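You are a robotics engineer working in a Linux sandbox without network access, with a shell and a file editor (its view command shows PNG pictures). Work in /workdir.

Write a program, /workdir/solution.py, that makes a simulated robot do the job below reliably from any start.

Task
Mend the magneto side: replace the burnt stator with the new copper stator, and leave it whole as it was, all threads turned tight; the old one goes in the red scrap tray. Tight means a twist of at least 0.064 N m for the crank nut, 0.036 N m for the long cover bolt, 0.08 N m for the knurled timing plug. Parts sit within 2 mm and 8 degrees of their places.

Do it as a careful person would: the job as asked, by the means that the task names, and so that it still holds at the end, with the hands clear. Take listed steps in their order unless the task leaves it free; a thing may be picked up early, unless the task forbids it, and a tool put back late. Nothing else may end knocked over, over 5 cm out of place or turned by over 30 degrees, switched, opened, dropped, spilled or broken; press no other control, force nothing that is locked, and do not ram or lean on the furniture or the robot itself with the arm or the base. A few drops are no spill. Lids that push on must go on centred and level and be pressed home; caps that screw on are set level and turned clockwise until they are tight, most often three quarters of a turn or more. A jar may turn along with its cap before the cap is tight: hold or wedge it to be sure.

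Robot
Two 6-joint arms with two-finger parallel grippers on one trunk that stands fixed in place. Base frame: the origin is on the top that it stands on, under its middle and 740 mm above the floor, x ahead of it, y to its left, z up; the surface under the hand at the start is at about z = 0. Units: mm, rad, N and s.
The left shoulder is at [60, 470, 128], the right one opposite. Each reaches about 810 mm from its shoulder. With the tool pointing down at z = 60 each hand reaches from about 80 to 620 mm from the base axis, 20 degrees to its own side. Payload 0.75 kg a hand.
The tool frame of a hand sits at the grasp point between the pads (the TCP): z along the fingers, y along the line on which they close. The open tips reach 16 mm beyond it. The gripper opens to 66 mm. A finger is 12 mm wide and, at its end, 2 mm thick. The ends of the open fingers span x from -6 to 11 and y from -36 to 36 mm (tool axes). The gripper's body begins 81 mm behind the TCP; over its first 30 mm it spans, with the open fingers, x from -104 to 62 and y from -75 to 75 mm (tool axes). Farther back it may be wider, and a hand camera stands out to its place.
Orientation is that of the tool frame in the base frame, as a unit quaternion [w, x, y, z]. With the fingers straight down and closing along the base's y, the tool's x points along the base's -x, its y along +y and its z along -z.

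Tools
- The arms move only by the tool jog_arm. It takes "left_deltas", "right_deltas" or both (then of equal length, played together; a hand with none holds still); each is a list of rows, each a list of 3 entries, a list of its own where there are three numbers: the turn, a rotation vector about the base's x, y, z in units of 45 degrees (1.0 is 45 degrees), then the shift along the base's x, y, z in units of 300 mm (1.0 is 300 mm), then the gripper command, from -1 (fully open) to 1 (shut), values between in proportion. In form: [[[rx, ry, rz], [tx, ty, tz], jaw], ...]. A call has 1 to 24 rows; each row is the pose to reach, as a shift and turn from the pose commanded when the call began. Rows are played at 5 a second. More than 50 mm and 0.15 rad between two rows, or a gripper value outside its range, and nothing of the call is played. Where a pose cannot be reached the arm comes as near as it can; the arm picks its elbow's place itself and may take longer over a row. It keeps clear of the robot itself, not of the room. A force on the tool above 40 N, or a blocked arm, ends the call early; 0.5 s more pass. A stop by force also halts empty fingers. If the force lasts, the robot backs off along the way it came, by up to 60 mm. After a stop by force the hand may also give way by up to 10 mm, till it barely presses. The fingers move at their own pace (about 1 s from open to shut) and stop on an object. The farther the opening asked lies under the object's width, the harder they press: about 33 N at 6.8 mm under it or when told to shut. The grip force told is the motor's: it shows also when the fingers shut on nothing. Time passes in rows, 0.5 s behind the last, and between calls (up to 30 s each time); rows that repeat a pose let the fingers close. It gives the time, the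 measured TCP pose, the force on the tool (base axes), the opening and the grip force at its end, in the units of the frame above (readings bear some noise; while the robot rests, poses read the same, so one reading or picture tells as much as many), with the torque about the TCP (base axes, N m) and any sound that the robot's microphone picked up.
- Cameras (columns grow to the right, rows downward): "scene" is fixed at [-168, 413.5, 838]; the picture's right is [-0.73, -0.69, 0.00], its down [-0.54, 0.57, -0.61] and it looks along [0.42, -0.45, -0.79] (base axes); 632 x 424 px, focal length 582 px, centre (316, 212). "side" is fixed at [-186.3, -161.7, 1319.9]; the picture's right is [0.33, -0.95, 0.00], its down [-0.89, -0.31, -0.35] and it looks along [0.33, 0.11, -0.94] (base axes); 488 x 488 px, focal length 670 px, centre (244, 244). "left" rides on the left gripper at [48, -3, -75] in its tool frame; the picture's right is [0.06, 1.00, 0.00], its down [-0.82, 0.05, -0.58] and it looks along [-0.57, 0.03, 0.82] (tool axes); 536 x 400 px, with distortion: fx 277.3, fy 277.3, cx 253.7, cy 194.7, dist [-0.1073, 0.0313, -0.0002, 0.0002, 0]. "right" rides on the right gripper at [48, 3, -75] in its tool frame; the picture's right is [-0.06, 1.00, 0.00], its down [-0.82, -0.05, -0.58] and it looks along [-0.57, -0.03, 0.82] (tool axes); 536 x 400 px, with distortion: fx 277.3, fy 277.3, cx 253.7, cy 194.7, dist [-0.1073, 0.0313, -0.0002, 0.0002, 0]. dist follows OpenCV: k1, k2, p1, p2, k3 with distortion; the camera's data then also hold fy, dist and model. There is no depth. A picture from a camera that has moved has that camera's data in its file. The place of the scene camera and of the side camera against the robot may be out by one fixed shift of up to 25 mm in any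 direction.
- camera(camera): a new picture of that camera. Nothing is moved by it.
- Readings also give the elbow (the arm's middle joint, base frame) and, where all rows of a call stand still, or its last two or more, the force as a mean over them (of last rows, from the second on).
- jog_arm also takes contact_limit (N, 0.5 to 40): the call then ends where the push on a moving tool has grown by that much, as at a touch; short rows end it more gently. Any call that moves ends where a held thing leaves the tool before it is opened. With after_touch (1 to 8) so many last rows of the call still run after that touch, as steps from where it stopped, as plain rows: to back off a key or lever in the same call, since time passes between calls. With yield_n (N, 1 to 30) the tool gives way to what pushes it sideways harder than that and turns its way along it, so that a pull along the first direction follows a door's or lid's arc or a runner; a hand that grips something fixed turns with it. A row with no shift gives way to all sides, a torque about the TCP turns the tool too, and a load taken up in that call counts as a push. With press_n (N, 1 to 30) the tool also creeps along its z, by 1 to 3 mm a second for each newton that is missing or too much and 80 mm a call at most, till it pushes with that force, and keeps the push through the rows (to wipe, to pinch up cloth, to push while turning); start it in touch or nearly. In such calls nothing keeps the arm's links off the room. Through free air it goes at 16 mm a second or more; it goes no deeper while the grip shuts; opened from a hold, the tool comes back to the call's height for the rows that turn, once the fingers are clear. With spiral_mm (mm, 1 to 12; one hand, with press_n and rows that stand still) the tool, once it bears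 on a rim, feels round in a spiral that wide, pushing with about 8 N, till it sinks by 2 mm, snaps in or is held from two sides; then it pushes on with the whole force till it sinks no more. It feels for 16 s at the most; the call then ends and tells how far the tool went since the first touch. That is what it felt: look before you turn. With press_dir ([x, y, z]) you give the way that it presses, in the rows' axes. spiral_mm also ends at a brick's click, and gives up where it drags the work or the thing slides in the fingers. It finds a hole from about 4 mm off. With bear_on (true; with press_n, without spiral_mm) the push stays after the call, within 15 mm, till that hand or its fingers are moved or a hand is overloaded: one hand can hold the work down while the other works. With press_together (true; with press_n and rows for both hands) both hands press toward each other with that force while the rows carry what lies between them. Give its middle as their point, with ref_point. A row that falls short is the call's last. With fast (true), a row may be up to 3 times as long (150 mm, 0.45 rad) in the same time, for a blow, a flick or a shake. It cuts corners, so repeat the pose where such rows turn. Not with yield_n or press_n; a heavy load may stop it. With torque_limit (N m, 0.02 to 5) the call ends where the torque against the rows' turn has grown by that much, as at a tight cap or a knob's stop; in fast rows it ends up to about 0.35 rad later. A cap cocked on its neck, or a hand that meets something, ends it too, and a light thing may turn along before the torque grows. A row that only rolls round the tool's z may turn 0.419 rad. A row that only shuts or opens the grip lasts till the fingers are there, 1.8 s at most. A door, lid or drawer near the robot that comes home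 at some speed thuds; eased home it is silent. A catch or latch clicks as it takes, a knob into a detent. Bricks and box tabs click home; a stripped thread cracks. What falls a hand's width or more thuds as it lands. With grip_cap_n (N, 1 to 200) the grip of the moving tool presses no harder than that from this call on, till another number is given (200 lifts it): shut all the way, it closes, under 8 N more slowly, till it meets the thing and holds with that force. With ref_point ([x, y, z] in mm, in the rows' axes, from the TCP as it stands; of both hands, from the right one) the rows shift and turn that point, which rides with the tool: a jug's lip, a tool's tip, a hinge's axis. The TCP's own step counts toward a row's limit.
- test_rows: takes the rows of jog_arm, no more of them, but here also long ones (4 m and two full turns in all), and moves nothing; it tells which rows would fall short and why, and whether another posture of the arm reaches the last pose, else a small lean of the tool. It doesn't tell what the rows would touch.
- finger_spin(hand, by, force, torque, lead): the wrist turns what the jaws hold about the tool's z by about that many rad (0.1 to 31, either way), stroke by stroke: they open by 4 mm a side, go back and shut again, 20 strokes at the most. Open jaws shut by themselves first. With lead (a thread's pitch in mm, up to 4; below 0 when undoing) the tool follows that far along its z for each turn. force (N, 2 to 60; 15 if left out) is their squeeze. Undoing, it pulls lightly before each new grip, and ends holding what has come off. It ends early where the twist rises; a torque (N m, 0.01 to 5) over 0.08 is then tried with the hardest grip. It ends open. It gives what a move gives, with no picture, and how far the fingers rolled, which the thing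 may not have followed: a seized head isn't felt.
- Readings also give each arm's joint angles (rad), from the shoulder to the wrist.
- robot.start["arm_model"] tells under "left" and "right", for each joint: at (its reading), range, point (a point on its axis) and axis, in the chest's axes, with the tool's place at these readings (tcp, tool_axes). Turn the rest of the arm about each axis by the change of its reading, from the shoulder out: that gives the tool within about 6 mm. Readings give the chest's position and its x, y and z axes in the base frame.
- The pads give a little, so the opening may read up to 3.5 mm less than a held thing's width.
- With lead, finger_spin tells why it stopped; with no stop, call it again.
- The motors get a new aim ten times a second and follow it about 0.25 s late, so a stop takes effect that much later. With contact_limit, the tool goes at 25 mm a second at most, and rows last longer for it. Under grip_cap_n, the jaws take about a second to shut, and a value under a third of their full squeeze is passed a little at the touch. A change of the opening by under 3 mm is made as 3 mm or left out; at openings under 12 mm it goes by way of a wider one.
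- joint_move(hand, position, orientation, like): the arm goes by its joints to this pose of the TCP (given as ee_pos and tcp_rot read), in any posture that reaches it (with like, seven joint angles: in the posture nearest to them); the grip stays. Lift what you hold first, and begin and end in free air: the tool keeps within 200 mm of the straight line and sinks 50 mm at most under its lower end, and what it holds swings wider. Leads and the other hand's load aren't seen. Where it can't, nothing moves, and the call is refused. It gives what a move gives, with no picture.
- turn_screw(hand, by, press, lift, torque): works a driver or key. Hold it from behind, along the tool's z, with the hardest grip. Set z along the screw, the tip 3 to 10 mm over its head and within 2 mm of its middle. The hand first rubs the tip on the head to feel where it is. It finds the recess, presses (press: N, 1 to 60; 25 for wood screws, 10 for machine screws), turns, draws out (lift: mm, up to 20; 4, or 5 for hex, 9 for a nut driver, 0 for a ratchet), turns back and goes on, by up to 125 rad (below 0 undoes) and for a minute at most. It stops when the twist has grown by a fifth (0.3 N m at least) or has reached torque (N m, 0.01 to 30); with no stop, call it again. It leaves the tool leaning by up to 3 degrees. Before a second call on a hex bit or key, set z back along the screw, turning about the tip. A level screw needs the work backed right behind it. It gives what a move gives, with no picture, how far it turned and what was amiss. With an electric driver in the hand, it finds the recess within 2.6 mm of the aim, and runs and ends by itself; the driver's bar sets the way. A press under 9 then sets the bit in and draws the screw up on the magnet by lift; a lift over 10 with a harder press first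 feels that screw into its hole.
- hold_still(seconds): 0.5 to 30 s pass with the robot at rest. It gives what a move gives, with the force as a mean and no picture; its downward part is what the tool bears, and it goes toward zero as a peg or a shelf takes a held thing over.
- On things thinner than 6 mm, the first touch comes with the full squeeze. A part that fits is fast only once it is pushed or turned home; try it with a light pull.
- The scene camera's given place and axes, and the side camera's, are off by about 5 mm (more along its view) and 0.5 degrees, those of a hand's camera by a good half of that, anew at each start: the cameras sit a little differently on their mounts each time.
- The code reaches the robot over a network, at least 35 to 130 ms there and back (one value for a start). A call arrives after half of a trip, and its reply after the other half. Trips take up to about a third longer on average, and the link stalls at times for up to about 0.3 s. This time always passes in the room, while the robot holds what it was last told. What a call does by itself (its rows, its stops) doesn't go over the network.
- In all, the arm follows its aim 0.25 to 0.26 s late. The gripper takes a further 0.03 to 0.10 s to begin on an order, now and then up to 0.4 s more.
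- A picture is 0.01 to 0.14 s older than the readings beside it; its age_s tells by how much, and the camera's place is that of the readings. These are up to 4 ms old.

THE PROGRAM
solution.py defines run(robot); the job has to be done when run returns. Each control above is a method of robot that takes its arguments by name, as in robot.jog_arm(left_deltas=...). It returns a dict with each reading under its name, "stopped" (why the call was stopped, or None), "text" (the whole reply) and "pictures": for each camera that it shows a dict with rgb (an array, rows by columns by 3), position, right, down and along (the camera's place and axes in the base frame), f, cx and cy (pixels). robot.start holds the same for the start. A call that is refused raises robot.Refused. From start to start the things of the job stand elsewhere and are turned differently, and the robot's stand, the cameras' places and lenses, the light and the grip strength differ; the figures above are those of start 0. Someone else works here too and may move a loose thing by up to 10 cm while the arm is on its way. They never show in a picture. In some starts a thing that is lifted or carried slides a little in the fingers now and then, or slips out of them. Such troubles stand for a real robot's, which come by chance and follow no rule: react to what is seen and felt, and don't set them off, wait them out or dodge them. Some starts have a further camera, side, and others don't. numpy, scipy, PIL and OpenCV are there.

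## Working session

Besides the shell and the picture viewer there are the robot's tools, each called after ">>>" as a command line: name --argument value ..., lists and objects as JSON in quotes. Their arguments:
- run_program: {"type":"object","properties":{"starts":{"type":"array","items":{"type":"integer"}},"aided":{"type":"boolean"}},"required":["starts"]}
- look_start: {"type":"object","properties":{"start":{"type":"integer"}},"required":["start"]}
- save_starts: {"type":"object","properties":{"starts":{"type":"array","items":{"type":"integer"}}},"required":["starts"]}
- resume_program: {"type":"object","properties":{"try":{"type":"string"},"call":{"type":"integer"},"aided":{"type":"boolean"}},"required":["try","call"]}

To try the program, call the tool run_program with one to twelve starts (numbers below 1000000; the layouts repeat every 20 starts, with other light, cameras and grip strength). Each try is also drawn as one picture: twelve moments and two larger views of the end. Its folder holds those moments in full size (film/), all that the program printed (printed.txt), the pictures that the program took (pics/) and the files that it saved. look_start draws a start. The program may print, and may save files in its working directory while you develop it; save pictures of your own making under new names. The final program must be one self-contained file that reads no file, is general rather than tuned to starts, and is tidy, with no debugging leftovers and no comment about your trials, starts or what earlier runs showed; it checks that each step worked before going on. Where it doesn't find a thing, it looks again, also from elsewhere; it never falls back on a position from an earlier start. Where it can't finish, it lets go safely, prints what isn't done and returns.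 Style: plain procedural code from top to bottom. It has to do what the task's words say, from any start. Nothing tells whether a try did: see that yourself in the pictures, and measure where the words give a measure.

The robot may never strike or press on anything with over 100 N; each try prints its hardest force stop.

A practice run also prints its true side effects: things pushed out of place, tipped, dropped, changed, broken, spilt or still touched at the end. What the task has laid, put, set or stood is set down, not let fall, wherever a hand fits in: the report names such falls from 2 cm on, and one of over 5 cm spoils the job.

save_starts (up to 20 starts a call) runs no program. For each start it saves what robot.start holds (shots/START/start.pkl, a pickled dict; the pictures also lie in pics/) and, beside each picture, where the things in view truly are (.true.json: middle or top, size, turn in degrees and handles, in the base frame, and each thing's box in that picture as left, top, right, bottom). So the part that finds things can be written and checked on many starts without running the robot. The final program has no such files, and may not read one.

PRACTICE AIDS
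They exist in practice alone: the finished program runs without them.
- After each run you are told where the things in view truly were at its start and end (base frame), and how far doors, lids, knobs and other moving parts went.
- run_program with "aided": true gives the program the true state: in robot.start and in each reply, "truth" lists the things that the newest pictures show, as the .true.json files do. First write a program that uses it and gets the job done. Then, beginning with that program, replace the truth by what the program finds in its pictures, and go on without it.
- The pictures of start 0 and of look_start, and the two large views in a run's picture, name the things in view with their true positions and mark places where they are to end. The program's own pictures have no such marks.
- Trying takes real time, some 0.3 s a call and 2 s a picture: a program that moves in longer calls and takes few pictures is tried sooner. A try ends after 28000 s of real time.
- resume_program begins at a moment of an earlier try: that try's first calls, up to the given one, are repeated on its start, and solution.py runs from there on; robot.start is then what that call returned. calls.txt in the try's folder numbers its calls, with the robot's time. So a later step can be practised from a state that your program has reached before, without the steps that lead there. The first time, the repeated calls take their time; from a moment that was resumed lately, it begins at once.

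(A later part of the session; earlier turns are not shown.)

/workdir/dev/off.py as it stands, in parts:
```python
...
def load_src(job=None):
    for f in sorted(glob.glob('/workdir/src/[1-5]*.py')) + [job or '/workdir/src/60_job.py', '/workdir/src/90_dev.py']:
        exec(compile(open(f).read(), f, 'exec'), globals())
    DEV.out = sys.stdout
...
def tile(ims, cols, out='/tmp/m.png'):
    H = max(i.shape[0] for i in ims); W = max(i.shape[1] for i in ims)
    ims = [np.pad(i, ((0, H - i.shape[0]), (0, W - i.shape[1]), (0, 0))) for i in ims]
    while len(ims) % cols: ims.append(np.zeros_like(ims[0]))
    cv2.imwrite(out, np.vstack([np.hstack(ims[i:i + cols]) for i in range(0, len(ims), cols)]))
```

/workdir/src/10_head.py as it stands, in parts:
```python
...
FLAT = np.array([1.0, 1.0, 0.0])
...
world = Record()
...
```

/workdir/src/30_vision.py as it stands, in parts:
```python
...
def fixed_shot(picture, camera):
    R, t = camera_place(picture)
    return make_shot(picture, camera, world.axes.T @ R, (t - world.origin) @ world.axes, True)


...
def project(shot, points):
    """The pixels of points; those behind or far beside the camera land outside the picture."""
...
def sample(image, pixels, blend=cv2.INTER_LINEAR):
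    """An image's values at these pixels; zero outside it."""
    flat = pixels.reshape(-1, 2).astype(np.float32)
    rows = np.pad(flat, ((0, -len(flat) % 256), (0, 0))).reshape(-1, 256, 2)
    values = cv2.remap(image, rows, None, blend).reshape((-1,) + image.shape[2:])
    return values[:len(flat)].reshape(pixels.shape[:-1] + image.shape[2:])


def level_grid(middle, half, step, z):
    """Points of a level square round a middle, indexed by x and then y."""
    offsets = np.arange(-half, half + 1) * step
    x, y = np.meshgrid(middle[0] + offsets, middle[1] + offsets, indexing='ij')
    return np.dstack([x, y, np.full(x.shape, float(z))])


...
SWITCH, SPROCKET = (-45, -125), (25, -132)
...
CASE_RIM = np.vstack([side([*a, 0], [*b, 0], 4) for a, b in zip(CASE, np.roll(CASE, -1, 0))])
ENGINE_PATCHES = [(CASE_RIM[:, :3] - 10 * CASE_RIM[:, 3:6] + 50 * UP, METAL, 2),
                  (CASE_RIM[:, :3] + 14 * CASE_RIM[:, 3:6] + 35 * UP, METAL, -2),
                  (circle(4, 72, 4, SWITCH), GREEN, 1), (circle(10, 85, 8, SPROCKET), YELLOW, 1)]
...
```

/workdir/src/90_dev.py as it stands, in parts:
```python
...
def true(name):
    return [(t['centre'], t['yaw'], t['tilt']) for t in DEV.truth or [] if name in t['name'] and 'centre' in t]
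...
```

```bash
cd /workdir; cat src/90_dev.py dev/off.py /tmp/job.py; cat dev/lib1.py
```

```text
# ==== development only
import pickle, sys, os, traceback, zlib
np.set_printoptions(precision=2, suppress=True, linewidth=200)
DEV = Record(calls=0, truth=None, clock=0, out=None, last=None)
def note(*a):
    print('[%d %.0f]' % (DEV.calls, DEV.clock), *a, file=DEV.out, flush=True)
def dev_load(folder):
    out = []
    with open(folder + '/rec.pkl', 'rb') as f:
        while True:
            try: out.append(pickle.load(f))
            except EOFError: return out
class DevEnd(BaseException): pass
class DevRobot:
    def __init__(self, robot, resume=None):
        self.robot = robot; self.old = dev_load('/workdir/runs/' + resume[0])[:resume[1] + 1] if resume else []
        self.Refused = robot.Refused if robot else type('Refused', (Exception,), {})
        self.f = open('rec.pkl', 'wb') if robot else None
        self.start = self.old[0][2] if resume else robot.start
        DEV.calls = 0; DEV.truth = self.start.get('truth')
        if robot: pickle.dump(('start', {}, self.start), self.f)
    def __getattr__(self, name):
        def f(**k):
            DEV.calls += 1
            if DEV.calls < len(self.old):
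                n, k, r = self.old[DEV.calls]
                if n != name: raise RuntimeError('replay differs at %d: %s for %s' % (DEV.calls, name, n))
            elif self.robot is None: raise DevEnd()
            else:
                try: r = getattr(self.robot, name)(**k)
                except self.Refused as e: r = {'refused': str(e)}
            if self.f: pickle.dump((name, k, r), self.f); self.f.flush()
            if 'refused' in r: note('REFUSED', name, r['refused']); raise self.Refused(r['refused'])
            DEV.truth = r.get('truth', DEV.truth); DEV.clock = r.get('clock', DEV.clock); DEV.last = r
            if r.get('stopped') and 'torque' not in r['stopped']: note('STOP', r['stopped'][:110])
            for l in r['text'].split('\n'):
                if 'heard' in l: note(l)
            return r
        return f
def true(name):
    return [(t['centre'], t['yaw'], t['tilt']) for t in DEV.truth or [] if name in t['name'] and 'centre' in t]
real_run = run
def run(robot):
    DEV.out = open('log.txt', 'w')
    try: real_run(DevRobot(robot, RESUME))
    except Exception: traceback.print_exc(file=DEV.out); print('CRASH', traceback.format_exc()[-300:])
import os; os.environ['OMP_NUM_THREADS']='1'; os.environ['OPENBLAS_NUM_THREADS']='1'
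import glob, sys, pickle, json, time
def load_src(job=None):
    for f in sorted(glob.glob('/workdir/src/[1-5]*.py')) + [job or '/workdir/src/60_job.py', '/workdir/src/90_dev.py']:
        exec(compile(open(f).read(), f, 'exec'), globals())
    DEV.out = sys.stdout
def replay(name, upto=10**6):
    try: real_run(DevRobot(None, (name, upto)))
    except DevEnd: pass
def draw(shot, outline, R, t, k=2, im=None):
    if im is None:
        im = np.clip(shot.channels @ np.linalg.inv(CHANNELS.T) * 255, 0, 255).astype(np.uint8)[:, :, ::-1]
        im = (im * (0.7 + 0.3 * shot.clear[..., None])).astype(np.uint8); im = cv2.resize(im, None, fx=k, fy=k, interpolation=cv2.INTER_CUBIC)
    P, N, T, C = outline((shot.t - t) @ R); e, a, seen, found = find_edges(shot, P @ R.T + t, N @ R.T, T @ R.T, C, 2); uv = project(shot, P @ R.T + t)
    good = found & (np.linalg.norm(e - uv, axis=1) < 1)
    for p, s, g in zip(uv, seen, good):
        if s: cv2.circle(im, tuple(np.round((p + .5) * k - .5).astype(int).tolist()), 1, (255, 0, 255) if g else (0, 0, 255), -1 if g else 1)
    return im
def tile(ims, cols, out='/tmp/m.png'):
    H = max(i.shape[0] for i in ims); W = max(i.shape[1] for i in ims)
    ims = [np.pad(i, ((0, H - i.shape[0]), (0, W - i.shape[1]), (0, 0))) for i in ims]
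    while len(ims) % cols: ims.append(np.zeros_like(ims[0]))
    cv2.imwrite(out, np.vstack([np.hstack(ims[i:i + cols]) for i in range(0, len(ims), cols)]))
def run(robot):
    begin(robot); find_engine(robot.start); note('engine', world.origin, heading(world.axes[:, 0]) / DEG, true('plug'))
    for arm in world.arms: overlook(arm, 0)
    for arm in world.arms:
        calibrate(arm); note(arm.calibration[:6] / DEG, arm.calibration[6:9], arm.calibration[9:15] / DEG, arm.calibration[15:])
        for b in BOLTS + [np.zeros(3)]:
            if reach(arm, b) < 525:
                p = b + 185 * UP; R = upright(arm, p); swing(arm, readings_for(arm, p + 30 * UP, leaning(arm, p + 30 * UP, R))); go(arm, p, R); sight_engine(arm)
        rise(arm, 10)
        for d in (70, 35, 0, -30):
            overlook(arm, d); shoot(arm, True)
        overlook(arm, 0)
    call('camera', camera='scene')
import numpy as np, cv2, pickle, time, os
from scipy.spatial.transform import Rotation as Rot
np.set_printoptions(precision=2, suppress=True, linewidth=160)
S = {'load': {'left': 0, 'right': 0}}
def rv(v): return cv2.Rodrigues(np.asarray(v, float))[0]
def logR(R): return Rot.from_matrix(R).as_rotvec()
def q2R(q): return Rot.from_quat([q[1], q[2], q[3], q[0]]).as_matrix()
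def R2q(R):
    x, y, z, w = Rot.from_matrix(R).as_quat(); return [w, x, y, z]
DOWN = np.diag([-1., 1., -1.]); UP = np.array([0, 0, 1.])
def Rz(d): return rv([0, 0, np.radians(d)])
JI = [0, 1, 3, 4, 5, 6]
MOUNT = {'left': ((47.44, -3.02, -75.25), (-0.49, -0.4615, 1.4591)), 'right': ((47.81, 2.45, -75.18), (-0.4688, -0.4974, 1.5742))}
SH = {'left': np.array([60, 470.]), 'right': np.array([60, -470.])}
def radial(h, p):
    d = np.array(p[:2]) - SH[h]; return np.degrees(np.arctan2(d[1], d[0]))
def call(name, **k):
    r = getattr(S['robot'], name)(**k)
    if 'left_ee_pos' in r: S['r'] = r
    S['log'].append((name, k, {a: b for a, b in r.items() if a != 'pictures'}))
    return r
def dump(): pickle.dump(S['log'], open('log.pkl', 'wb'))
def qread(h, r=None): return np.array((r or S['r'])[h + '_joint angles'], float)[JI]
def model(start, h):
    m = start['arm_model'][h]
    ax = np.array(m['axis'])[JI]; ax /= np.linalg.norm(ax, axis=1)[:, None]
    u, _, vt = np.linalg.svd(np.array(m['tool_axes']).T)
    c = np.array([0, 0, 128.])
    return dict(at=np.array(m['at'])[JI], pt=np.array(m['point'])[JI] + c, ax=ax, p=np.array(m['tcp']) + c, R=u @ vt, rng=np.array(m['range'])[JI])
def fk(M, q, jac=False):
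    R = np.eye(3); t = np.zeros(3); A = []; P = []
    for i in range(6):
        A.append(R @ M['ax'][i]); P.append(R @ M['pt'][i] + t)
        Ri = rv(M['ax'][i] * (q[i] - M['at'][i]))
        t = t + R @ (M['pt'][i] - Ri @ M['pt'][i]); R = R @ Ri
    p = R @ M['p'] + t; Rt = R @ M['R']
    if not jac: return p, Rt
    A = np.array(A); P = np.array(P)
    return p, Rt, np.vstack([np.cross(A, p - P).T, A.T])
def ik(M, p, R, q):
    q = np.array(q, float)
    for i in range(60):
        p0, R0, J = fk(M, q, True)
        e = np.r_[(p - p0) / 300, logR(R @ R0.T)]
        if np.abs(e).max() < 1e-6: break
        J = J.copy(); J[:3] /= 300
        d = np.linalg.solve(J.T @ J + 1e-6 * np.eye(6), J.T @ e)
        q += d * min(1, 0.3 / np.abs(d).max())
    return q
def torq(M, q):
    p, R, J = fk(M, q, True)
    return (J[:3] + np.cross(J[3:].T, -R[:, 2] * 130).T)[2] / 500
def qerr(h, q):
    x = S['cal'][h]; return x[:6] + torq(S['M'][h], q) * np.array([0, x[12], x[13], x[14], x[14], 0])
def fkt(h, q):
    p, R = fk(S['M'][h], q + qerr(h, q)); return p - S['cal'][h][15:18] * 100, R
def ikt(h, p, R, q):
    qt = ik(S['M'][h], np.array(p, float) + S['cal'][h][15:18] * 100, R, q + S['cal'][h][:6])
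    return qt - qerr(h, qt - S['cal'][h][:6])
def pose(h): return fkt(h, qread(h))
def play(h, q):
    """how far the command must lead each joint to move it down and up, and the sag"""
    tq = torq(S['M'][h], q); t = -tq[1]
    ld = -tq * 0.5 * S['load'][h] / 150 * np.array([0, 1, 1, 1, 1, 0])
    return np.array([2., 18 * t, 8., 0, 1, 0]) / 1000, np.array([2., 11 * t, 7., 0, 1, 0]) / 1000, np.array([0, 15 * t, 8., 0, 0, 0]) / 1000 + ld
def wound(h):
    q = qread(h); return S['qc'][h] - q + play(h, q)[2]
def send(h, qcs, jaw=None, **k):
    M = S['M'][h]
    if jaw is not None: S['jaw'][h] = jaw
    p0, R0 = fk(M, S['qc'][h]); rows = []
    for qc in qcs:
        p, R = fk(M, qc); rows.append([list(logR(R @ R0.T) / (np.pi / 4)), list((p - p0) / 300), S['jaw'][h]])
    r = call('jog_arm', **{h + '_deltas': rows}, **k)
    S['qc'][h] = np.array(qcs[-1])
    if r['stopped']:
        log('STOP', r['stopped']); S['qc'][h] = qread(h)
    S['log'][-1][2]['qc'] = {a: b.copy() for a, b in S['qc'].items()}
    return r
def qrows(h, qs, jaw=None, hold=1, gain=1., tol=0.001, relax=1, **k):
    """lead the joints through the readings qs"""
    at = qread(h); s = wound(h); rows = []
    for q in qs:
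        e = q - at; mv = np.abs(e) > tol; dn, up, sag = play(h, q)
        s = np.where(mv, np.where(e > 0, up, -dn), s * 0.5); at = np.where(mv, q, at)
        rows.append(at + s - sag)
    return send(h, rows + rows[-1:] * hold + [at + s * 0.5 - sag] * relax, jaw, **k)
def roll(h, q7, jaw=None, step=0.4, **k):
    qc = S['qc'][h].copy(); d = q7 - qc[5]; n = int(max(1, np.ceil(abs(d) / step)))
    if jaw is not None: S['jaw'][h] = jaw
    ax = fk(S['M'][h], qc, True)[2][3:, 5]
    r = call('jog_arm', **{h + '_deltas': [[list(ax * d * (i + 1) / n / (np.pi / 4)), [0, 0, 0], S['jaw'][h]] for i in range(n)]}, **k)
    S['qc'][h][5] = qread(h)[5] if r['stopped'] else q7
    if r['stopped']: log('STOP', r['stopped'])
    S['log'][-1][2]['qc'] = {a: b.copy() for a, b in S['qc'].items()}
    return r
def log(*a):
    with open('log.txt', 'a') as f: print(*a, file=f)
def line(h, p, R, step=35., astep=0.12, **k):
    q = qread(h); p0, R0 = fkt(h, q); p = np.array(p, float); w = logR(R @ R0.T)
    n = int(max(1, np.ceil(np.linalg.norm(p - p0) / step), np.ceil(np.linalg.norm(w) / astep)))
    qs = []
    for i in range(1, n + 1):
        q = ikt(h, p0 + (p - p0) * i / n, rv(w * i / n) @ R0, q); qs.append(q)
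    for i in range(0, n, 20):
        r = qrows(h, qs[i:i + 20], **k)
        if r['stopped']: break
    return r
def settle(h, p, R, n=10, tol=0.7, verbose=False, back=.5, g0=0.5, less=0.003):
    M = S['M'][h]; more = np.zeros(6); last = np.zeros(6); bias = np.zeros(6)
    for i in range(n + 1):
        q = qread(h); p0, R0 = fkt(h, q); e = p - p0; w = logR(R @ R0.T); a = np.degrees(np.linalg.norm(w))
        s = wound(h); d = ikt(h, p, rv(w * (0.8 if a > 0.6 else 0.2)) @ R0, q) - q
        if verbose: log('   ', i, e, round(a, 2), np.round(d * 1000), np.round(s * 1000))
        if i == n or np.linalg.norm(e[:2]) < tol and abs(e[2]) < 1.4 * tol and a < 0.8 and np.abs(s).max() < 0.008 + (1 - back): break
        dn, up, sag = play(h, q); mv = np.abs(d) > 0.001
        more = np.where(mv & (d * last > 0) & (np.abs(d) > 0.6 * np.abs(last)), more + 0.002, 0); last = d * mv
        lead = mv * np.sign(d) * (np.maximum(np.where(d > 0, up, dn) - less * np.array([0, 1, 1, 0, 0, 0]), 0) + more * [.5, 1, 1, 0, 0, 0])
        send(h, [q + g0 * d + lead - sag + bias] * 2 + [q + g0 * d + lead * (1 - back) - sag + bias] * 2)
        bias += np.clip(0.25 * d * [0, 0, 0, 1, 1, 1], -.004, .004)
    S['its'] = i
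    return e
def go(h, p, R, **k):
    line(h, p, R); return settle(h, np.array(p, float), R, **k)
def jmove(h, p, R):
    q = ikt(h, np.array(p, float), R, qread(h)); pp, RR = fk(S['M'][h], q)
    r = call('joint_move', hand=h, position=list(map(float, pp)), orientation=R2q(RR), like=[q[0], q[1], 0, q[2], q[3], q[4], q[5]])
    S['qc'][h] = q; S['log'][-1][2]['qc'] = {a: b.copy() for a, b in S['qc'].items()}
    return r
def still(h, jaw, n=1, **k):
    S['jaw'][h] = jaw
    return call('jog_arm', **{h + '_deltas': [[[0, 0, 0], [0, 0, 0], jaw]] * n}, **k)
def jawof(w): return float(np.clip(1 - w / 33., -1, 1))
def snap(cam, tag):
    r = call('camera', camera=cam)
    pic = r['pictures'][cam]
    d = dict(pic); d['read'] = {a: b for a, b in S['r'].items() if a not in ('pictures', 'text', 'arm_model')}
    d['truth'] = r.get('truth'); d['cam'] = cam
    pickle.dump(d, open(tag + '.pkl', 'wb'))
    cv2.imwrite(tag + '.png', pic['rgb'][:, :, ::-1])
    return d
def tr(name, r=None): return [t for t in (r or S['r'])['truth'] if name in t['name']]
def say(h, tag=''):
    r = S['r']; p, R = pose(h)
    log(tag, 't', r['clock'], 'p', p, 'tilt', np.degrees(R[:2, 2]), 'F', r[h + '_force'], 'M', r[h + '_moment'], 'w', r[h + '_grip_width'], r[h + '_grip_force'], 'q7', qread(h)[5])
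def extra(r): log('   |', ' / '.join(l for l in r['text'].split('\n') if not l.startswith(('left_', 'right_', 'chest', 'clock'))))
def setup(robot, key, resume=None):
    S['robot'] = robot; S['r'] = robot.start; S['log'] = []
    S['jaw'] = {h: jawof(robot.start[h + '_grip_width']) if robot.start[h + '_grip_force'] < 3 else 1. for h in SH}
    st = pickle.load(open('/workdir/runs/004_start%d/start.pkl' % key, 'rb'))
    S['M'] = {h: model(st, h) for h in SH}
    c = pickle.load(open('/workdir/dev/cal0.pkl', 'rb'))
    S['cal'] = {h: c[key, h] for h in SH}; S['qc'] = {h: qread(h) - play(h, qread(h))[2] for h in SH}; S['load'] = {h: 0 for h in SH}
    for (k, h), z in {(16, 'left'): -3.82, (16, 'right'): 2.34, (2, 'left'): 3.58, (2, 'right'): -1.98, (10, 'left'): -1.45, (10, 'right'): 4.36}.items():
        if k == key: S['cal'][h][17] += (S['cal'][h][8] * 100 - z) / 100
    if resume:
        L = pickle.load(open('/workdir/runs/%s/log.pkl' % resume[0], 'rb'))[:resume[1]]; S['log'] = L
        S['qc'] = [l[2]['qc'] for l in L if 'qc' in l[2]][-1]; S['qc'] = {a: b.copy() for a, b in S['qc'].items()}
        for h in SH:
            j = [l[1][h + '_deltas'][-1][2] for l in L if h + '_deltas' in l[1]]; S['jaw'][h] = j[-1] if j else -1.
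        S['r'] = [l[2] for l in L if 'left_ee_pos' in l[2]][-1]
BOLT = [80 * np.array([np.cos(a), np.sin(a), 0]) for a in np.radians([92, 212, 332])]
def show(name, d): log('   T', [(t['name'][-6:], t['centre'], t['yaw'], t['tilt']) for t in tr(name, d) if 'centre' in t])
def upright(h, p, q7):
    """tool-down orientation at p that has the last joint at q7"""
    R = Rz(radial(h, p)) @ DOWN; q = ikt(h, p, R, qread(h) * [1, 1, 1, 1, 1, 0])
    ax = fk(S['M'][h], q, True)[2][3:, 5]
    return Rz(np.degrees(q7 - q[5]) * np.sign(ax[2])) @ R
def unscrew(h, b, z, n, w, lead=0.85, cap=25, name='bolt'):
    sg = 1 if h == 'left' else -1
    R = upright(h, b + z * UP, -2.7 * sg)
    roll(h, -2.7 * sg, jaw=jawof(w)); line(h, b + (z + 45) * UP, R); line(h, b + (z + 15) * UP, R)
    for i in range(n):
        go(h, b + (z + i * lead) * UP, R, tol=1.)
        still(h, 1., 1, grip_cap_n=cap); r = roll(h, 2.7 * sg); say(h, 'rolled')
        if i < n - 1: still(h, jawof(w)); roll(h, -2.7 * sg)
def rise(h, dz, **k):
    p, R = pose(h); return line(h, p + dz * UP, R, **k)
def put(h, P, R, name, z0=20, step=4):
    go(h, P + z0 * UP, R, tol=1.)
    for z in np.arange(z0 - step, -13, -step):
        line(h, P + z * UP, R); say(h, 'down %d' % z)
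        if pose(h)[0][2] > P[2] + z + 4: break
    S['load'][h] = 0; line(h, *pose(h))
def facing(h, p, yaw, period=360):
    """tool-down orientation of this yaw, the one nearest the middle of the wrist's range; rolls there"""
    y = radial(h, p); R = Rz(y + (yaw - y + period / 2) % period - period / 2) @ DOWN
    return R
def turnto(h, R, **k):
    p, R0 = pose(h); ax = fk(S['M'][h], qread(h), True)[2][3:, 5]
    q7 = qread(h)[5] + logR(R @ R0.T) @ ax
    return roll(h, (q7 + np.pi) % (2 * np.pi) - np.pi, **k)
def heard(r):
    return [l for l in r['text'].split('\n') if 'heard' in l]
def push(h, P, R, zs, name):
    for z in zs:
        r = line(h, P + z * UP, R); say(h, 'push %d %s' % (z, heard(r)))
        log('     ', [(t['centre'], t['yaw'], t['tilt']) for t in tr(name)])
def force(h, F, q=None, n=3, jaw=None, **k):
    """lean on the joints so that the tool pushes with F"""
    q = qread(h) if q is None else q; J = fk(S['M'][h], q, True)[2]
    s = J[:3].T @ F / 1000 / 150; dn, up, sag = play(h, q)
    qc = q + s - sag; q0 = S['qc'][h]
    return send(h, [q0 + (qc - q0) * (i + 1) / n for i in range(n)] + [qc] * 2, jaw, **k)
BIAS = {'left': np.zeros(6), 'right': np.zeros(6)}
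WRIST = np.array([0, 0, 0, 1., 1, 1])
def settle(h, p, R, n=12, tol=0.7, ztol=None, verbose=False, atol=0.75):
    ztol = ztol or 1.4 * tol; more = np.zeros(6); last = np.zeros(6)
    for i in range(n + 1):
        q = qread(h); p0, R0 = fkt(h, q); e = p - p0; w = logR(R @ R0.T); a = np.degrees(np.linalg.norm(w))
        s = wound(h); d = ikt(h, p, R, q) - q
        if verbose: log('   ', i, e, round(a, 2), np.round(d * 1000), np.round(s * 1000), np.round(BIAS[h][3:] * 1000))
        if i == n or np.linalg.norm(e[:2]) < tol and abs(e[2]) < ztol and a < atol: break
        J = fk(S['M'][h], q, True)[2]; A = np.vstack([J[:2], 70 * J[3:]]); b = np.r_[e[:2], 70 * w]
        mv = np.array([abs(d[0]) > 0.0015, 0, 0, 0, 0, 0], bool)
        trim = np.linalg.lstsq(A[:, 3:], b - A @ (d * mv), rcond=None)[0]
        rest = np.r_[e, w] - J @ (d * mv) - J[:, 3:] @ trim
        if abs(rest[2]) > 0.9 * ztol or np.degrees(np.linalg.norm(rest[3:])) > 0.65 * atol:
            mv[1:3] = np.abs(d[1:3]) > 0.001; trim = d[3:]
        dn, up, sag = play(h, q)
        more = np.where(mv & (d * last > 0), more + 0.002 * (np.abs(d) > 0.6 * np.abs(last)), 0); last = d * mv
        lead = mv * (0.6 * d + np.sign(d) * (np.maximum(np.where(d > 0, up, dn) - np.array([.0005, .003, .003, 0, 0, 0]), 0) + more * [.5, 1, 1, 0, 0, 0]))
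        base = q + np.r_[0, 0, 0, trim] - sag + BIAS[h]
        send(h, [base + lead] * 2 + [base + 0.6 * d * mv + (lead - 0.6 * d * mv) * 0.4] * 2)
        BIAS[h] += 0.25 * WRIST * np.clip(q + np.r_[0, 0, 0, trim] - qread(h), -.008, .008)
    S['its'] = i; S.setdefault('stat', []).append((i, np.linalg.norm(e[:2]), e[2], a))
    return e
def pinch(h, G, R, name, w=36, cap=200):
    line(h, G + 40 * UP, R, jaw=jawof(w)); go(h, G + 10 * UP, R, tol=1); go(h, G, R, ztol=0.6); say(h, 'at'); snap(h, name[-4:] + '%d' % len(S['log']))
    still(h, 1., 1, grip_cap_n=cap); say(h, 'shut'); show(name, S['r'])
def resync(h):
    q = qread(h); qc = q - play(h, q)[2]; p, R = fk(S['M'][h], qc); t = S['r']['clock']
    r = call('joint_move', hand=h, position=list(map(float, p)), orientation=R2q(R), like=[qc[0], qc[1], 0, qc[2], qc[3], qc[4], qc[5]])
    S['qc'][h] = qc; S['log'][-1][2]['qc'] = {a: b.copy() for a, b in S['qc'].items()}; BIAS[h][:] = 0
    log('resync', round(r['clock'] - t, 1), 's moved', np.round((qread(h) - q) * 1000), r['stopped'])
    return r
def tighten(h, b, z, w, lead, tq, name, cap=20, n=12):
    sg = 1 if h == 'left' else -1
    R = upright(h, b + z * UP, 2.7 * sg)
    roll(h, 2.7 * sg, jaw=jawof(w)); line(h, b + (z + 45) * UP, R); line(h, b + (z + 15) * UP, R); snap(h, name[:4] + '%d' % len(S['log']))
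    for i in range(n):
        go(h, b + (z - i * lead) * UP, R, tol=1.)
        still(h, 1., 1, grip_cap_n=cap); say(h, 'shut'); r = roll(h, -2.7 * sg, torque_limit=tq); say(h, 'rolled %s' % heard(r)); show(name, r)
        if r['stopped']:
            resync(h)
            for k in range(5):
                r = roll(h, S['qc'][h][5] - 0.012 * sg)
                log('  qc %.3f q %.3f lag %.3f' % (S['qc'][h][5], qread(h)[5], qread(h)[5] - S['qc'][h][5]), r[h + '_moment'][2], r[h + '_grip_width'], [t['yaw'] for t in tr(name)], heard(r))
                if (qread(h)[5] - S['qc'][h][5]) * sg > 0.016: break
            roll(h, qread(h)[5]); still(h, jawof(w)); show(name, S['r']); break
        still(h, jawof(w)); roll(h, 2.7 * sg)
    line(h, b + (z + 45) * UP, R); log('calls', len(S['log']))
```

```bash
cd /workdir; ls shots/0 shots/0/pics; mkdir -p /tmp/w; cat > /tmp/w/t1.py <<'E'
exec(open('/workdir/dev/off.py').read()); load_src('/tmp/job.py')
ims=[]
for s in (0,3,7,12):
    st=pickle.load(open(f'/workdir/shots/{s}/start.pkl','rb'))
    world.tints={}; world.origin,world.axes=np.zeros(3),np.eye(3)
    pic=st['pictures']['scene']; sh=fixed_shot(pic,'scene'); print(world.tints)
    pal=np.array([(0,120,0),(200,200,200),(0,160,200),(0,90,220),(0,0,255),(0,255,0),(0,255,255)],float)
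    m=sh.materials; im=pal[m.argmax(2)]*m.max(2)[...,None]
    ims+=[pic['rgb'][:,:,::-1],im.astype(np.uint8)]
tile(ims,2)
E
python /tmp/w/t1.py
```

```text
shots/0:
pics
start.pkl

shots/0/pics:
000_left.json
000_left.png
000_left.true.json
000_right.json
000_right.png
000_right.true.json
000_scene.json
000_scene.png
000_scene.true.json
000_side.json
000_side.png
000_side.true.json
{'scene': [(-0.1, -0.17), (np.float32(-0.055880547), np.float32(-0.18938637)), (np.float32(-0.055880547), np.float32(-0.18938637))]}
{'scene': [(-0.1, -0.17), (np.float32(-0.14868116), np.float32(-0.10154009)), (np.float32(-0.14868116), np.float32(-0.10154009))]}
{'scene': [(-0.1, -0.17), (np.float32(-0.13849306), np.float32(-0.13015032)), (np.float32(-0.13849306), np.float32(-0.13015032))]}
{'scene': [(-0.1, -0.17), (np.float32(-0.06645274), np.float32(-0.1489172)), (np.float32(-0.06645274), np.float32(-0.1489172))]}
```

View /tmp/m.png

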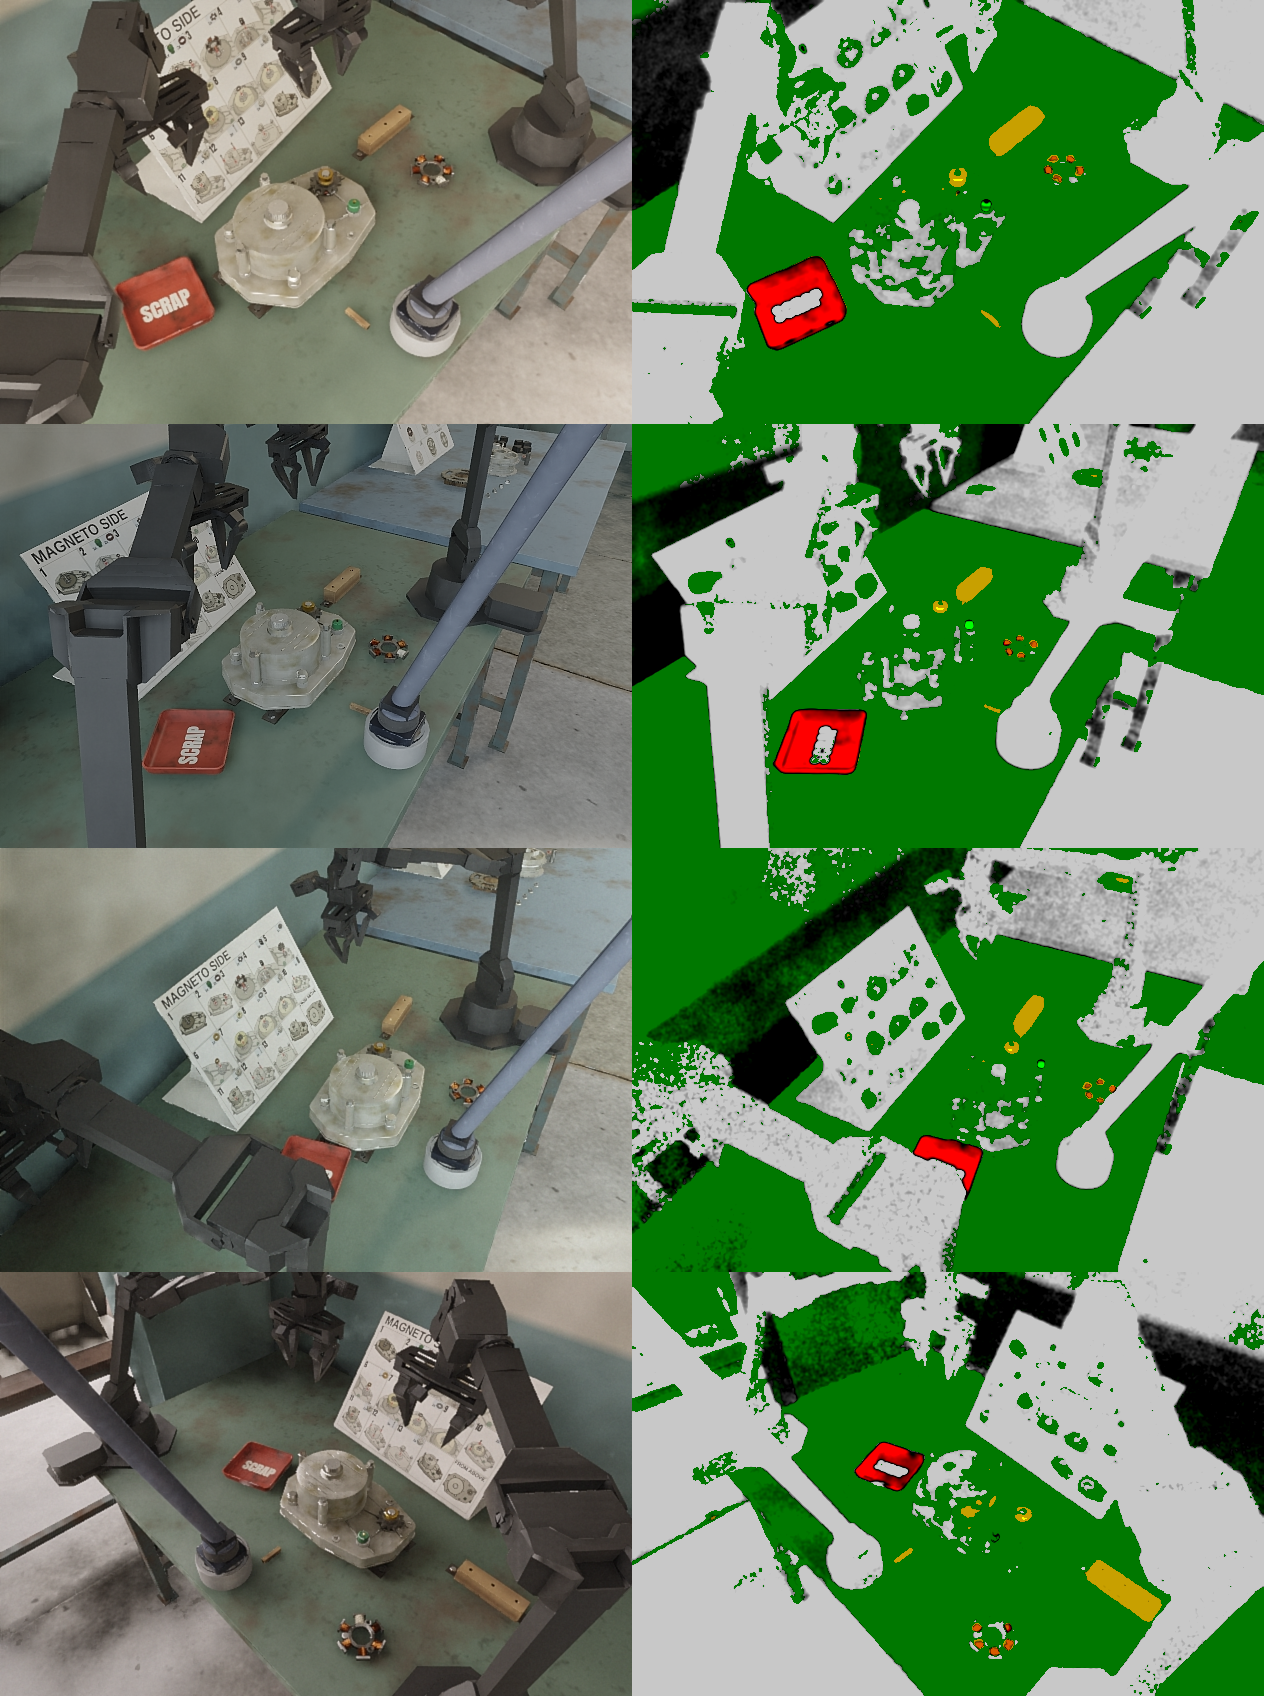

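```bash
cd /workdir; cat > /tmp/w/t2.py <<'E'
exec(open('/workdir/dev/off.py').read()); load_src('/tmp/job.py')
for s in range(20):
    st=pickle.load(open(f'/workdir/shots/{s}/start.pkl','rb'))
    tr=json.load(open(f'/workdir/shots/{s}/pics/000_scene.true.json'))
    tr=tr if isinstance(tr,list) else tr['things']
    plug=[t for t in tr if 'plug' in t['name']]
    if not plug: print(s,'no plug'); continue
    c=np.array(plug[0]['centre'])*FLAT
    for cam in ('scene','side'):
        if cam not in st['pictures']: continue
        world.tints={}; world.origin,world.axes=c,np.eye(3)
        pic=st['pictures'][cam]; sh=fixed_shot(pic,cam); t=np.median(world.tints[cam],0)
        L=np.log(cv2.GaussianBlur(pic['rgb'].astype(np.float32),(0,0),1)+8); F=np.dstack([L[...,0]-L[...,1]-t[0],L[...,2]-L[...,1]-t[1],L[...,1]])
        a=sample(F,project(sh,ENGINE_PATCHES[0][0]-8*CASE_RIM[:,3:6])); b=sample(F,project(sh,ENGINE_PATCHES[1][0]+14*CASE_RIM[:,3:6])); g=sample(F,project(sh,level_grid(SWITCH,12,2,72))).reshape(-1,3); g=g[g[:,0].argmin()]
        print(s,cam,'in',np.percentile(a,[25,50,75],axis=0).T.round(2).tolist(),'out',np.percentile(b,[25,50,75],axis=0).T.round(2).tolist(),g)
E
python /tmp/w/t2.py
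```

```text
0 scene in [[0.11, 0.12, 0.13], [0.02, 0.05, 0.06], [5.06, 5.11, 5.15]] out [[-0.0, 0.03, 0.07], [-0.05, -0.02, -0.0], [4.54, 4.77, 4.87]] [-0.36 -0.27  4.9 ]
0 side in [[0.11, 0.11, 0.13], [0.0, 0.04, 0.06], [4.94, 5.0, 5.07]] out [[0.0, 0.01, 0.05], [-0.05, -0.02, 0.01], [4.44, 4.72, 4.86]] [-0.38 -0.3   4.86]
1 scene in [[0.13, 0.13, 0.14], [0.02, 0.04, 0.06], [5.09, 5.13, 5.19]] out [[-0.01, 0.05, 0.13], [-0.03, -0.02, 0.03], [4.8, 4.87, 5.07]] [-0.44 -0.27  5.  ]
1 side in [[0.11, 0.12, 0.14], [0.0, 0.03, 0.06], [4.89, 4.97, 5.08]] out [[-0.0, 0.0, 0.06], [-0.04, -0.02, 0.01], [4.64, 4.82, 4.88]] [-0.46 -0.3   4.82]
2 scene in [[0.12, 0.13, 0.13], [0.03, 0.04, 0.07], [4.86, 5.07, 5.16]] out [[0.01, 0.05, 0.12], [-0.01, -0.01, 0.01], [4.53, 4.73, 4.89]] [-0.27 -0.21  4.88]
2 side in [[0.1, 0.11, 0.12], [0.03, 0.04, 0.06], [4.96, 5.05, 5.11]] out [[-0.02, -0.01, 0.03], [-0.03, -0.01, 0.0], [4.6, 4.71, 4.83]] [-0.42 -0.27  4.95]
3 scene in [[0.12, 0.13, 0.14], [0.03, 0.05, 0.06], [4.85, 4.92, 4.96]] out [[-0.04, 0.02, 0.12], [-0.01, 0.01, 0.02], [4.52, 4.65, 4.75]] [-0.47 -0.23  4.6 ]
3 side in [[0.12, 0.13, 0.15], [0.0, 0.03, 0.05], [4.87, 4.96, 5.03]] out [[-0.03, -0.01, 0.02], [-0.05, -0.0, 0.02], [4.57, 4.67, 4.83]] [-0.54 -0.3   4.82]
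4 scene in [[0.13, 0.14, 0.14], [0.04, 0.05, 0.06], [5.07, 5.11, 5.16]] out [[-0.01, 0.0, 0.13], [-0.01, 0.0, 0.03], [4.74, 4.83, 4.98]] [-0.46 -0.26  4.88]
4 side in [[0.12, 0.12, 0.13], [0.01, 0.04, 0.05], [4.89, 5.02, 5.08]] out [[-0.02, -0.01, 0.03], [-0.03, -0.01, 0.0], [4.56, 4.78, 4.88]] [-0.53 -0.3   4.92]
5 scene in [[0.15, 0.16, 0.16], [0.01, 0.04, 0.05], [4.75, 4.84, 4.87]] out [[0.02, 0.05, 0.14], [-0.01, 0.0, 0.09], [4.44, 4.53, 4.63]] [-0.45 -0.27  4.66]
5 side in [[0.15, 0.15, 0.16], [0.02, 0.04, 0.05], [4.77, 4.83, 4.86]] out [[-0.0, 0.02, 0.05], [-0.01, 0.0, 0.01], [4.47, 4.55, 4.65]] [-0.37 -0.28  4.61]
6 scene in [[0.13, 0.15, 0.17], [0.02, 0.04, 0.06], [4.79, 4.86, 4.89]] out [[0.02, 0.07, 0.12], [-0.03, -0.01, 0.02], [4.43, 4.53, 4.63]] [-0.43 -0.26  4.67]
6 side in [[0.11, 0.13, 0.14], [0.02, 0.04, 0.05], [4.88, 4.93, 4.97]] out [[-0.04, -0.01, 0.04], [-0.06, -0.02, 0.02], [4.6, 4.65, 4.73]] [-0.48 -0.31  4.74]
7 scene in [[0.12, 0.13, 0.14], [0.01, 0.03, 0.05], [5.03, 5.07, 5.11]] out [[0.01, 0.04, 0.09], [-0.04, -0.03, -0.02], [4.67, 4.75, 4.83]] [-0.48 -0.29  4.74]
7 side in [[0.13, 0.14, 0.16], [-0.01, 0.02, 0.04], [4.89, 5.01, 5.04]] out [[0.0, 0.04, 0.09], [-0.07, -0.04, -0.03], [4.48, 4.68, 4.79]] [-0.44 -0.26  4.97]
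8 scene in [[0.13, 0.14, 0.15], [-0.0, 0.02, 0.04], [4.97, 5.06, 5.14]] out [[0.0, 0.05, 0.12], [-0.04, -0.01, 0.01], [4.57, 4.72, 4.88]] [-0.45 -0.3   4.87]
8 side in [[0.13, 0.13, 0.15], [-0.03, 0.02, 0.03], [4.85, 4.91, 4.95]] out [[-0.02, -0.01, 0.05], [-0.04, -0.02, -0.0], [4.46, 4.6, 4.73]] [-0.49 -0.29  4.78]
9 scene in [[0.14, 0.16, 0.16], [0.02, 0.03, 0.05], [4.84, 4.94, 5.0]] out [[-0.0, 0.03, 0.14], [-0.02, -0.01, -0.0], [4.55, 4.7, 4.77]] [-0.38 -0.25  4.63]
9 side in [[0.15, 0.15, 0.16], [0.02, 0.04, 0.05], [4.77, 4.84, 4.89]] out [[-0.01, 0.0, 0.05], [-0.02, -0.0, 0.01], [4.45, 4.49, 4.65]] [-0.34 -0.25  4.59]
10 scene in [[0.13, 0.13, 0.14], [0.01, 0.04, 0.05], [5.04, 5.11, 5.18]] out [[-0.01, 0.03, 0.12], [-0.04, -0.0, 0.01], [4.77, 4.86, 4.96]] [-0.47 -0.28  4.98]
10 side in [[0.13, 0.14, 0.15], [-0.0, 0.04, 0.05], [4.85, 4.87, 4.92]] out [[-0.03, 0.0, 0.05], [-0.03, -0.0, 0.01], [4.57, 4.63, 4.71]] [-0.41 -0.25  4.78]
11 scene in [[0.13, 0.14, 0.14], [0.02, 0.04, 0.06], [4.8, 4.87, 4.93]] out [[-0.01, 0.02, 0.07], [-0.02, -0.01, -0.0], [4.49, 4.54, 4.62]] [-0.45 -0.29  4.68]
11 side in [[0.12, 0.13, 0.14], [0.0, 0.04, 0.05], [4.81, 4.92, 5.01]] out [[-0.02, -0.01, 0.04], [-0.03, -0.01, 0.01], [4.52, 4.68, 4.72]] [-0.49 -0.31  4.77]
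12 scene in [[0.14, 0.15, 0.17], [-0.01, 0.03, 0.06], [4.58, 4.79, 4.93]] out [[0.0, 0.05, 0.12], [-0.03, -0.01, 0.01], [4.33, 4.54, 4.71]] [-0.24 -0.19  4.49]
12 side in [[0.14, 0.14, 0.15], [0.01, 0.04, 0.05], [4.87, 4.98, 5.07]] out [[-0.01, 0.0, 0.04], [-0.03, -0.01, 0.0], [4.39, 4.63, 4.72]] [-0.41 -0.29  4.63]
13 scene in [[0.14, 0.14, 0.15], [0.03, 0.04, 0.05], [4.97, 5.04, 5.09]] out [[-0.01, 0.03, 0.13], [-0.02, -0.01, 0.01], [4.68, 4.78, 4.86]] [-0.4  -0.23  4.91]
13 side in [[0.12, 0.13, 0.14], [0.02, 0.04, 0.06], [4.89, 4.98, 5.04]] out [[-0.0, 0.01, 0.04], [-0.03, -0.01, 0.02], [4.5, 4.75, 4.87]] [-0.46 -0.31  4.85]
14 scene in [[0.14, 0.16, 0.16], [-0.01, 0.03, 0.04], [4.78, 4.91, 4.96]] out [[0.01, 0.02, 0.05], [-0.06, -0.02, -0.02], [4.35, 4.61, 4.72]] [-0.23 -0.23  4.73]
14 side in [[0.13, 0.14, 0.16], [0.0, 0.05, 0.06], [4.76, 4.97, 5.04]] out [[-0.0, 0.01, 0.06], [-0.02, -0.01, 0.01], [4.51, 4.74, 4.81]] [-0.38 -0.35  4.71]
15 scene in [[0.14, 0.15, 0.16], [0.02, 0.05, 0.05], [4.86, 4.91, 4.96]] out [[0.01, 0.06, 0.14], [-0.02, -0.01, 0.01], [4.47, 4.53, 4.73]] [-0.48 -0.28  4.7 ]
15 side in [[0.13, 0.14, 0.15], [0.01, 0.04, 0.06], [4.8, 4.95, 5.02]] out [[-0.02, 0.02, 0.06], [-0.03, -0.0, 0.03], [4.56, 4.7, 4.78]] [-0.37 -0.3   4.7 ]
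16 scene in [[0.13, 0.14, 0.15], [0.01, 0.04, 0.06], [4.74, 4.9, 5.0]] out [[0.01, 0.03, 0.12], [-0.03, -0.02, -0.0], [4.39, 4.52, 4.67]] [-0.39 -0.27  4.7 ]
16 side in [[0.13, 0.14, 0.14], [0.0, 0.03, 0.05], [4.74, 4.89, 4.94]] out [[-0.01, -0.0, 0.05], [-0.02, -0.01, -0.0], [4.47, 4.56, 4.69]] [-0.38 -0.29  4.79]
17 scene in [[0.1, 0.12, 0.14], [0.02, 0.03, 0.07], [4.83, 4.95, 5.05]] out [[-0.01, 0.03, 0.13], [0.01, 0.03, 0.1], [4.23, 4.7, 4.83]] [-0.34 -0.21  4.74]
17 side in [[0.11, 0.13, 0.14], [-0.01, 0.02, 0.05], [4.87, 4.95, 5.04]] out [[0.0, 0.03, 0.08], [-0.07, -0.01, 0.01], [4.49, 4.75, 4.85]] [-0.33 -0.29  4.84]
18 scene in [[0.13, 0.14, 0.14], [0.02, 0.05, 0.07], [4.97, 5.01, 5.05]] out [[-0.01, 0.02, 0.07], [-0.03, -0.01, -0.0], [4.65, 4.68, 4.76]] [-0.46 -0.28  4.83]
18 side in [[0.12, 0.13, 0.15], [-0.02, 0.04, 0.06], [4.62, 4.83, 4.9]] out [[-0.01, 0.01, 0.08], [-0.02, -0.01, 0.01], [4.31, 4.55, 4.67]] [-0.48 -0.36  4.64]
19 scene in [[0.14, 0.15, 0.15], [0.01, 0.03, 0.04], [4.86, 4.93, 4.97]] out [[-0.01, 0.04, 0.07], [-0.02, -0.01, 0.0], [4.55, 4.59, 4.67]] [-0.43 -0.27  4.77]
19 side in [[0.13, 0.13, 0.14], [0.02, 0.04, 0.05], [4.75, 4.85, 4.91]] out [[-0.02, -0.01, 0.05], [-0.02, -0.01, 0.01], [4.38, 4.56, 4.65]] [-0.46 -0.3   4.67]
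```

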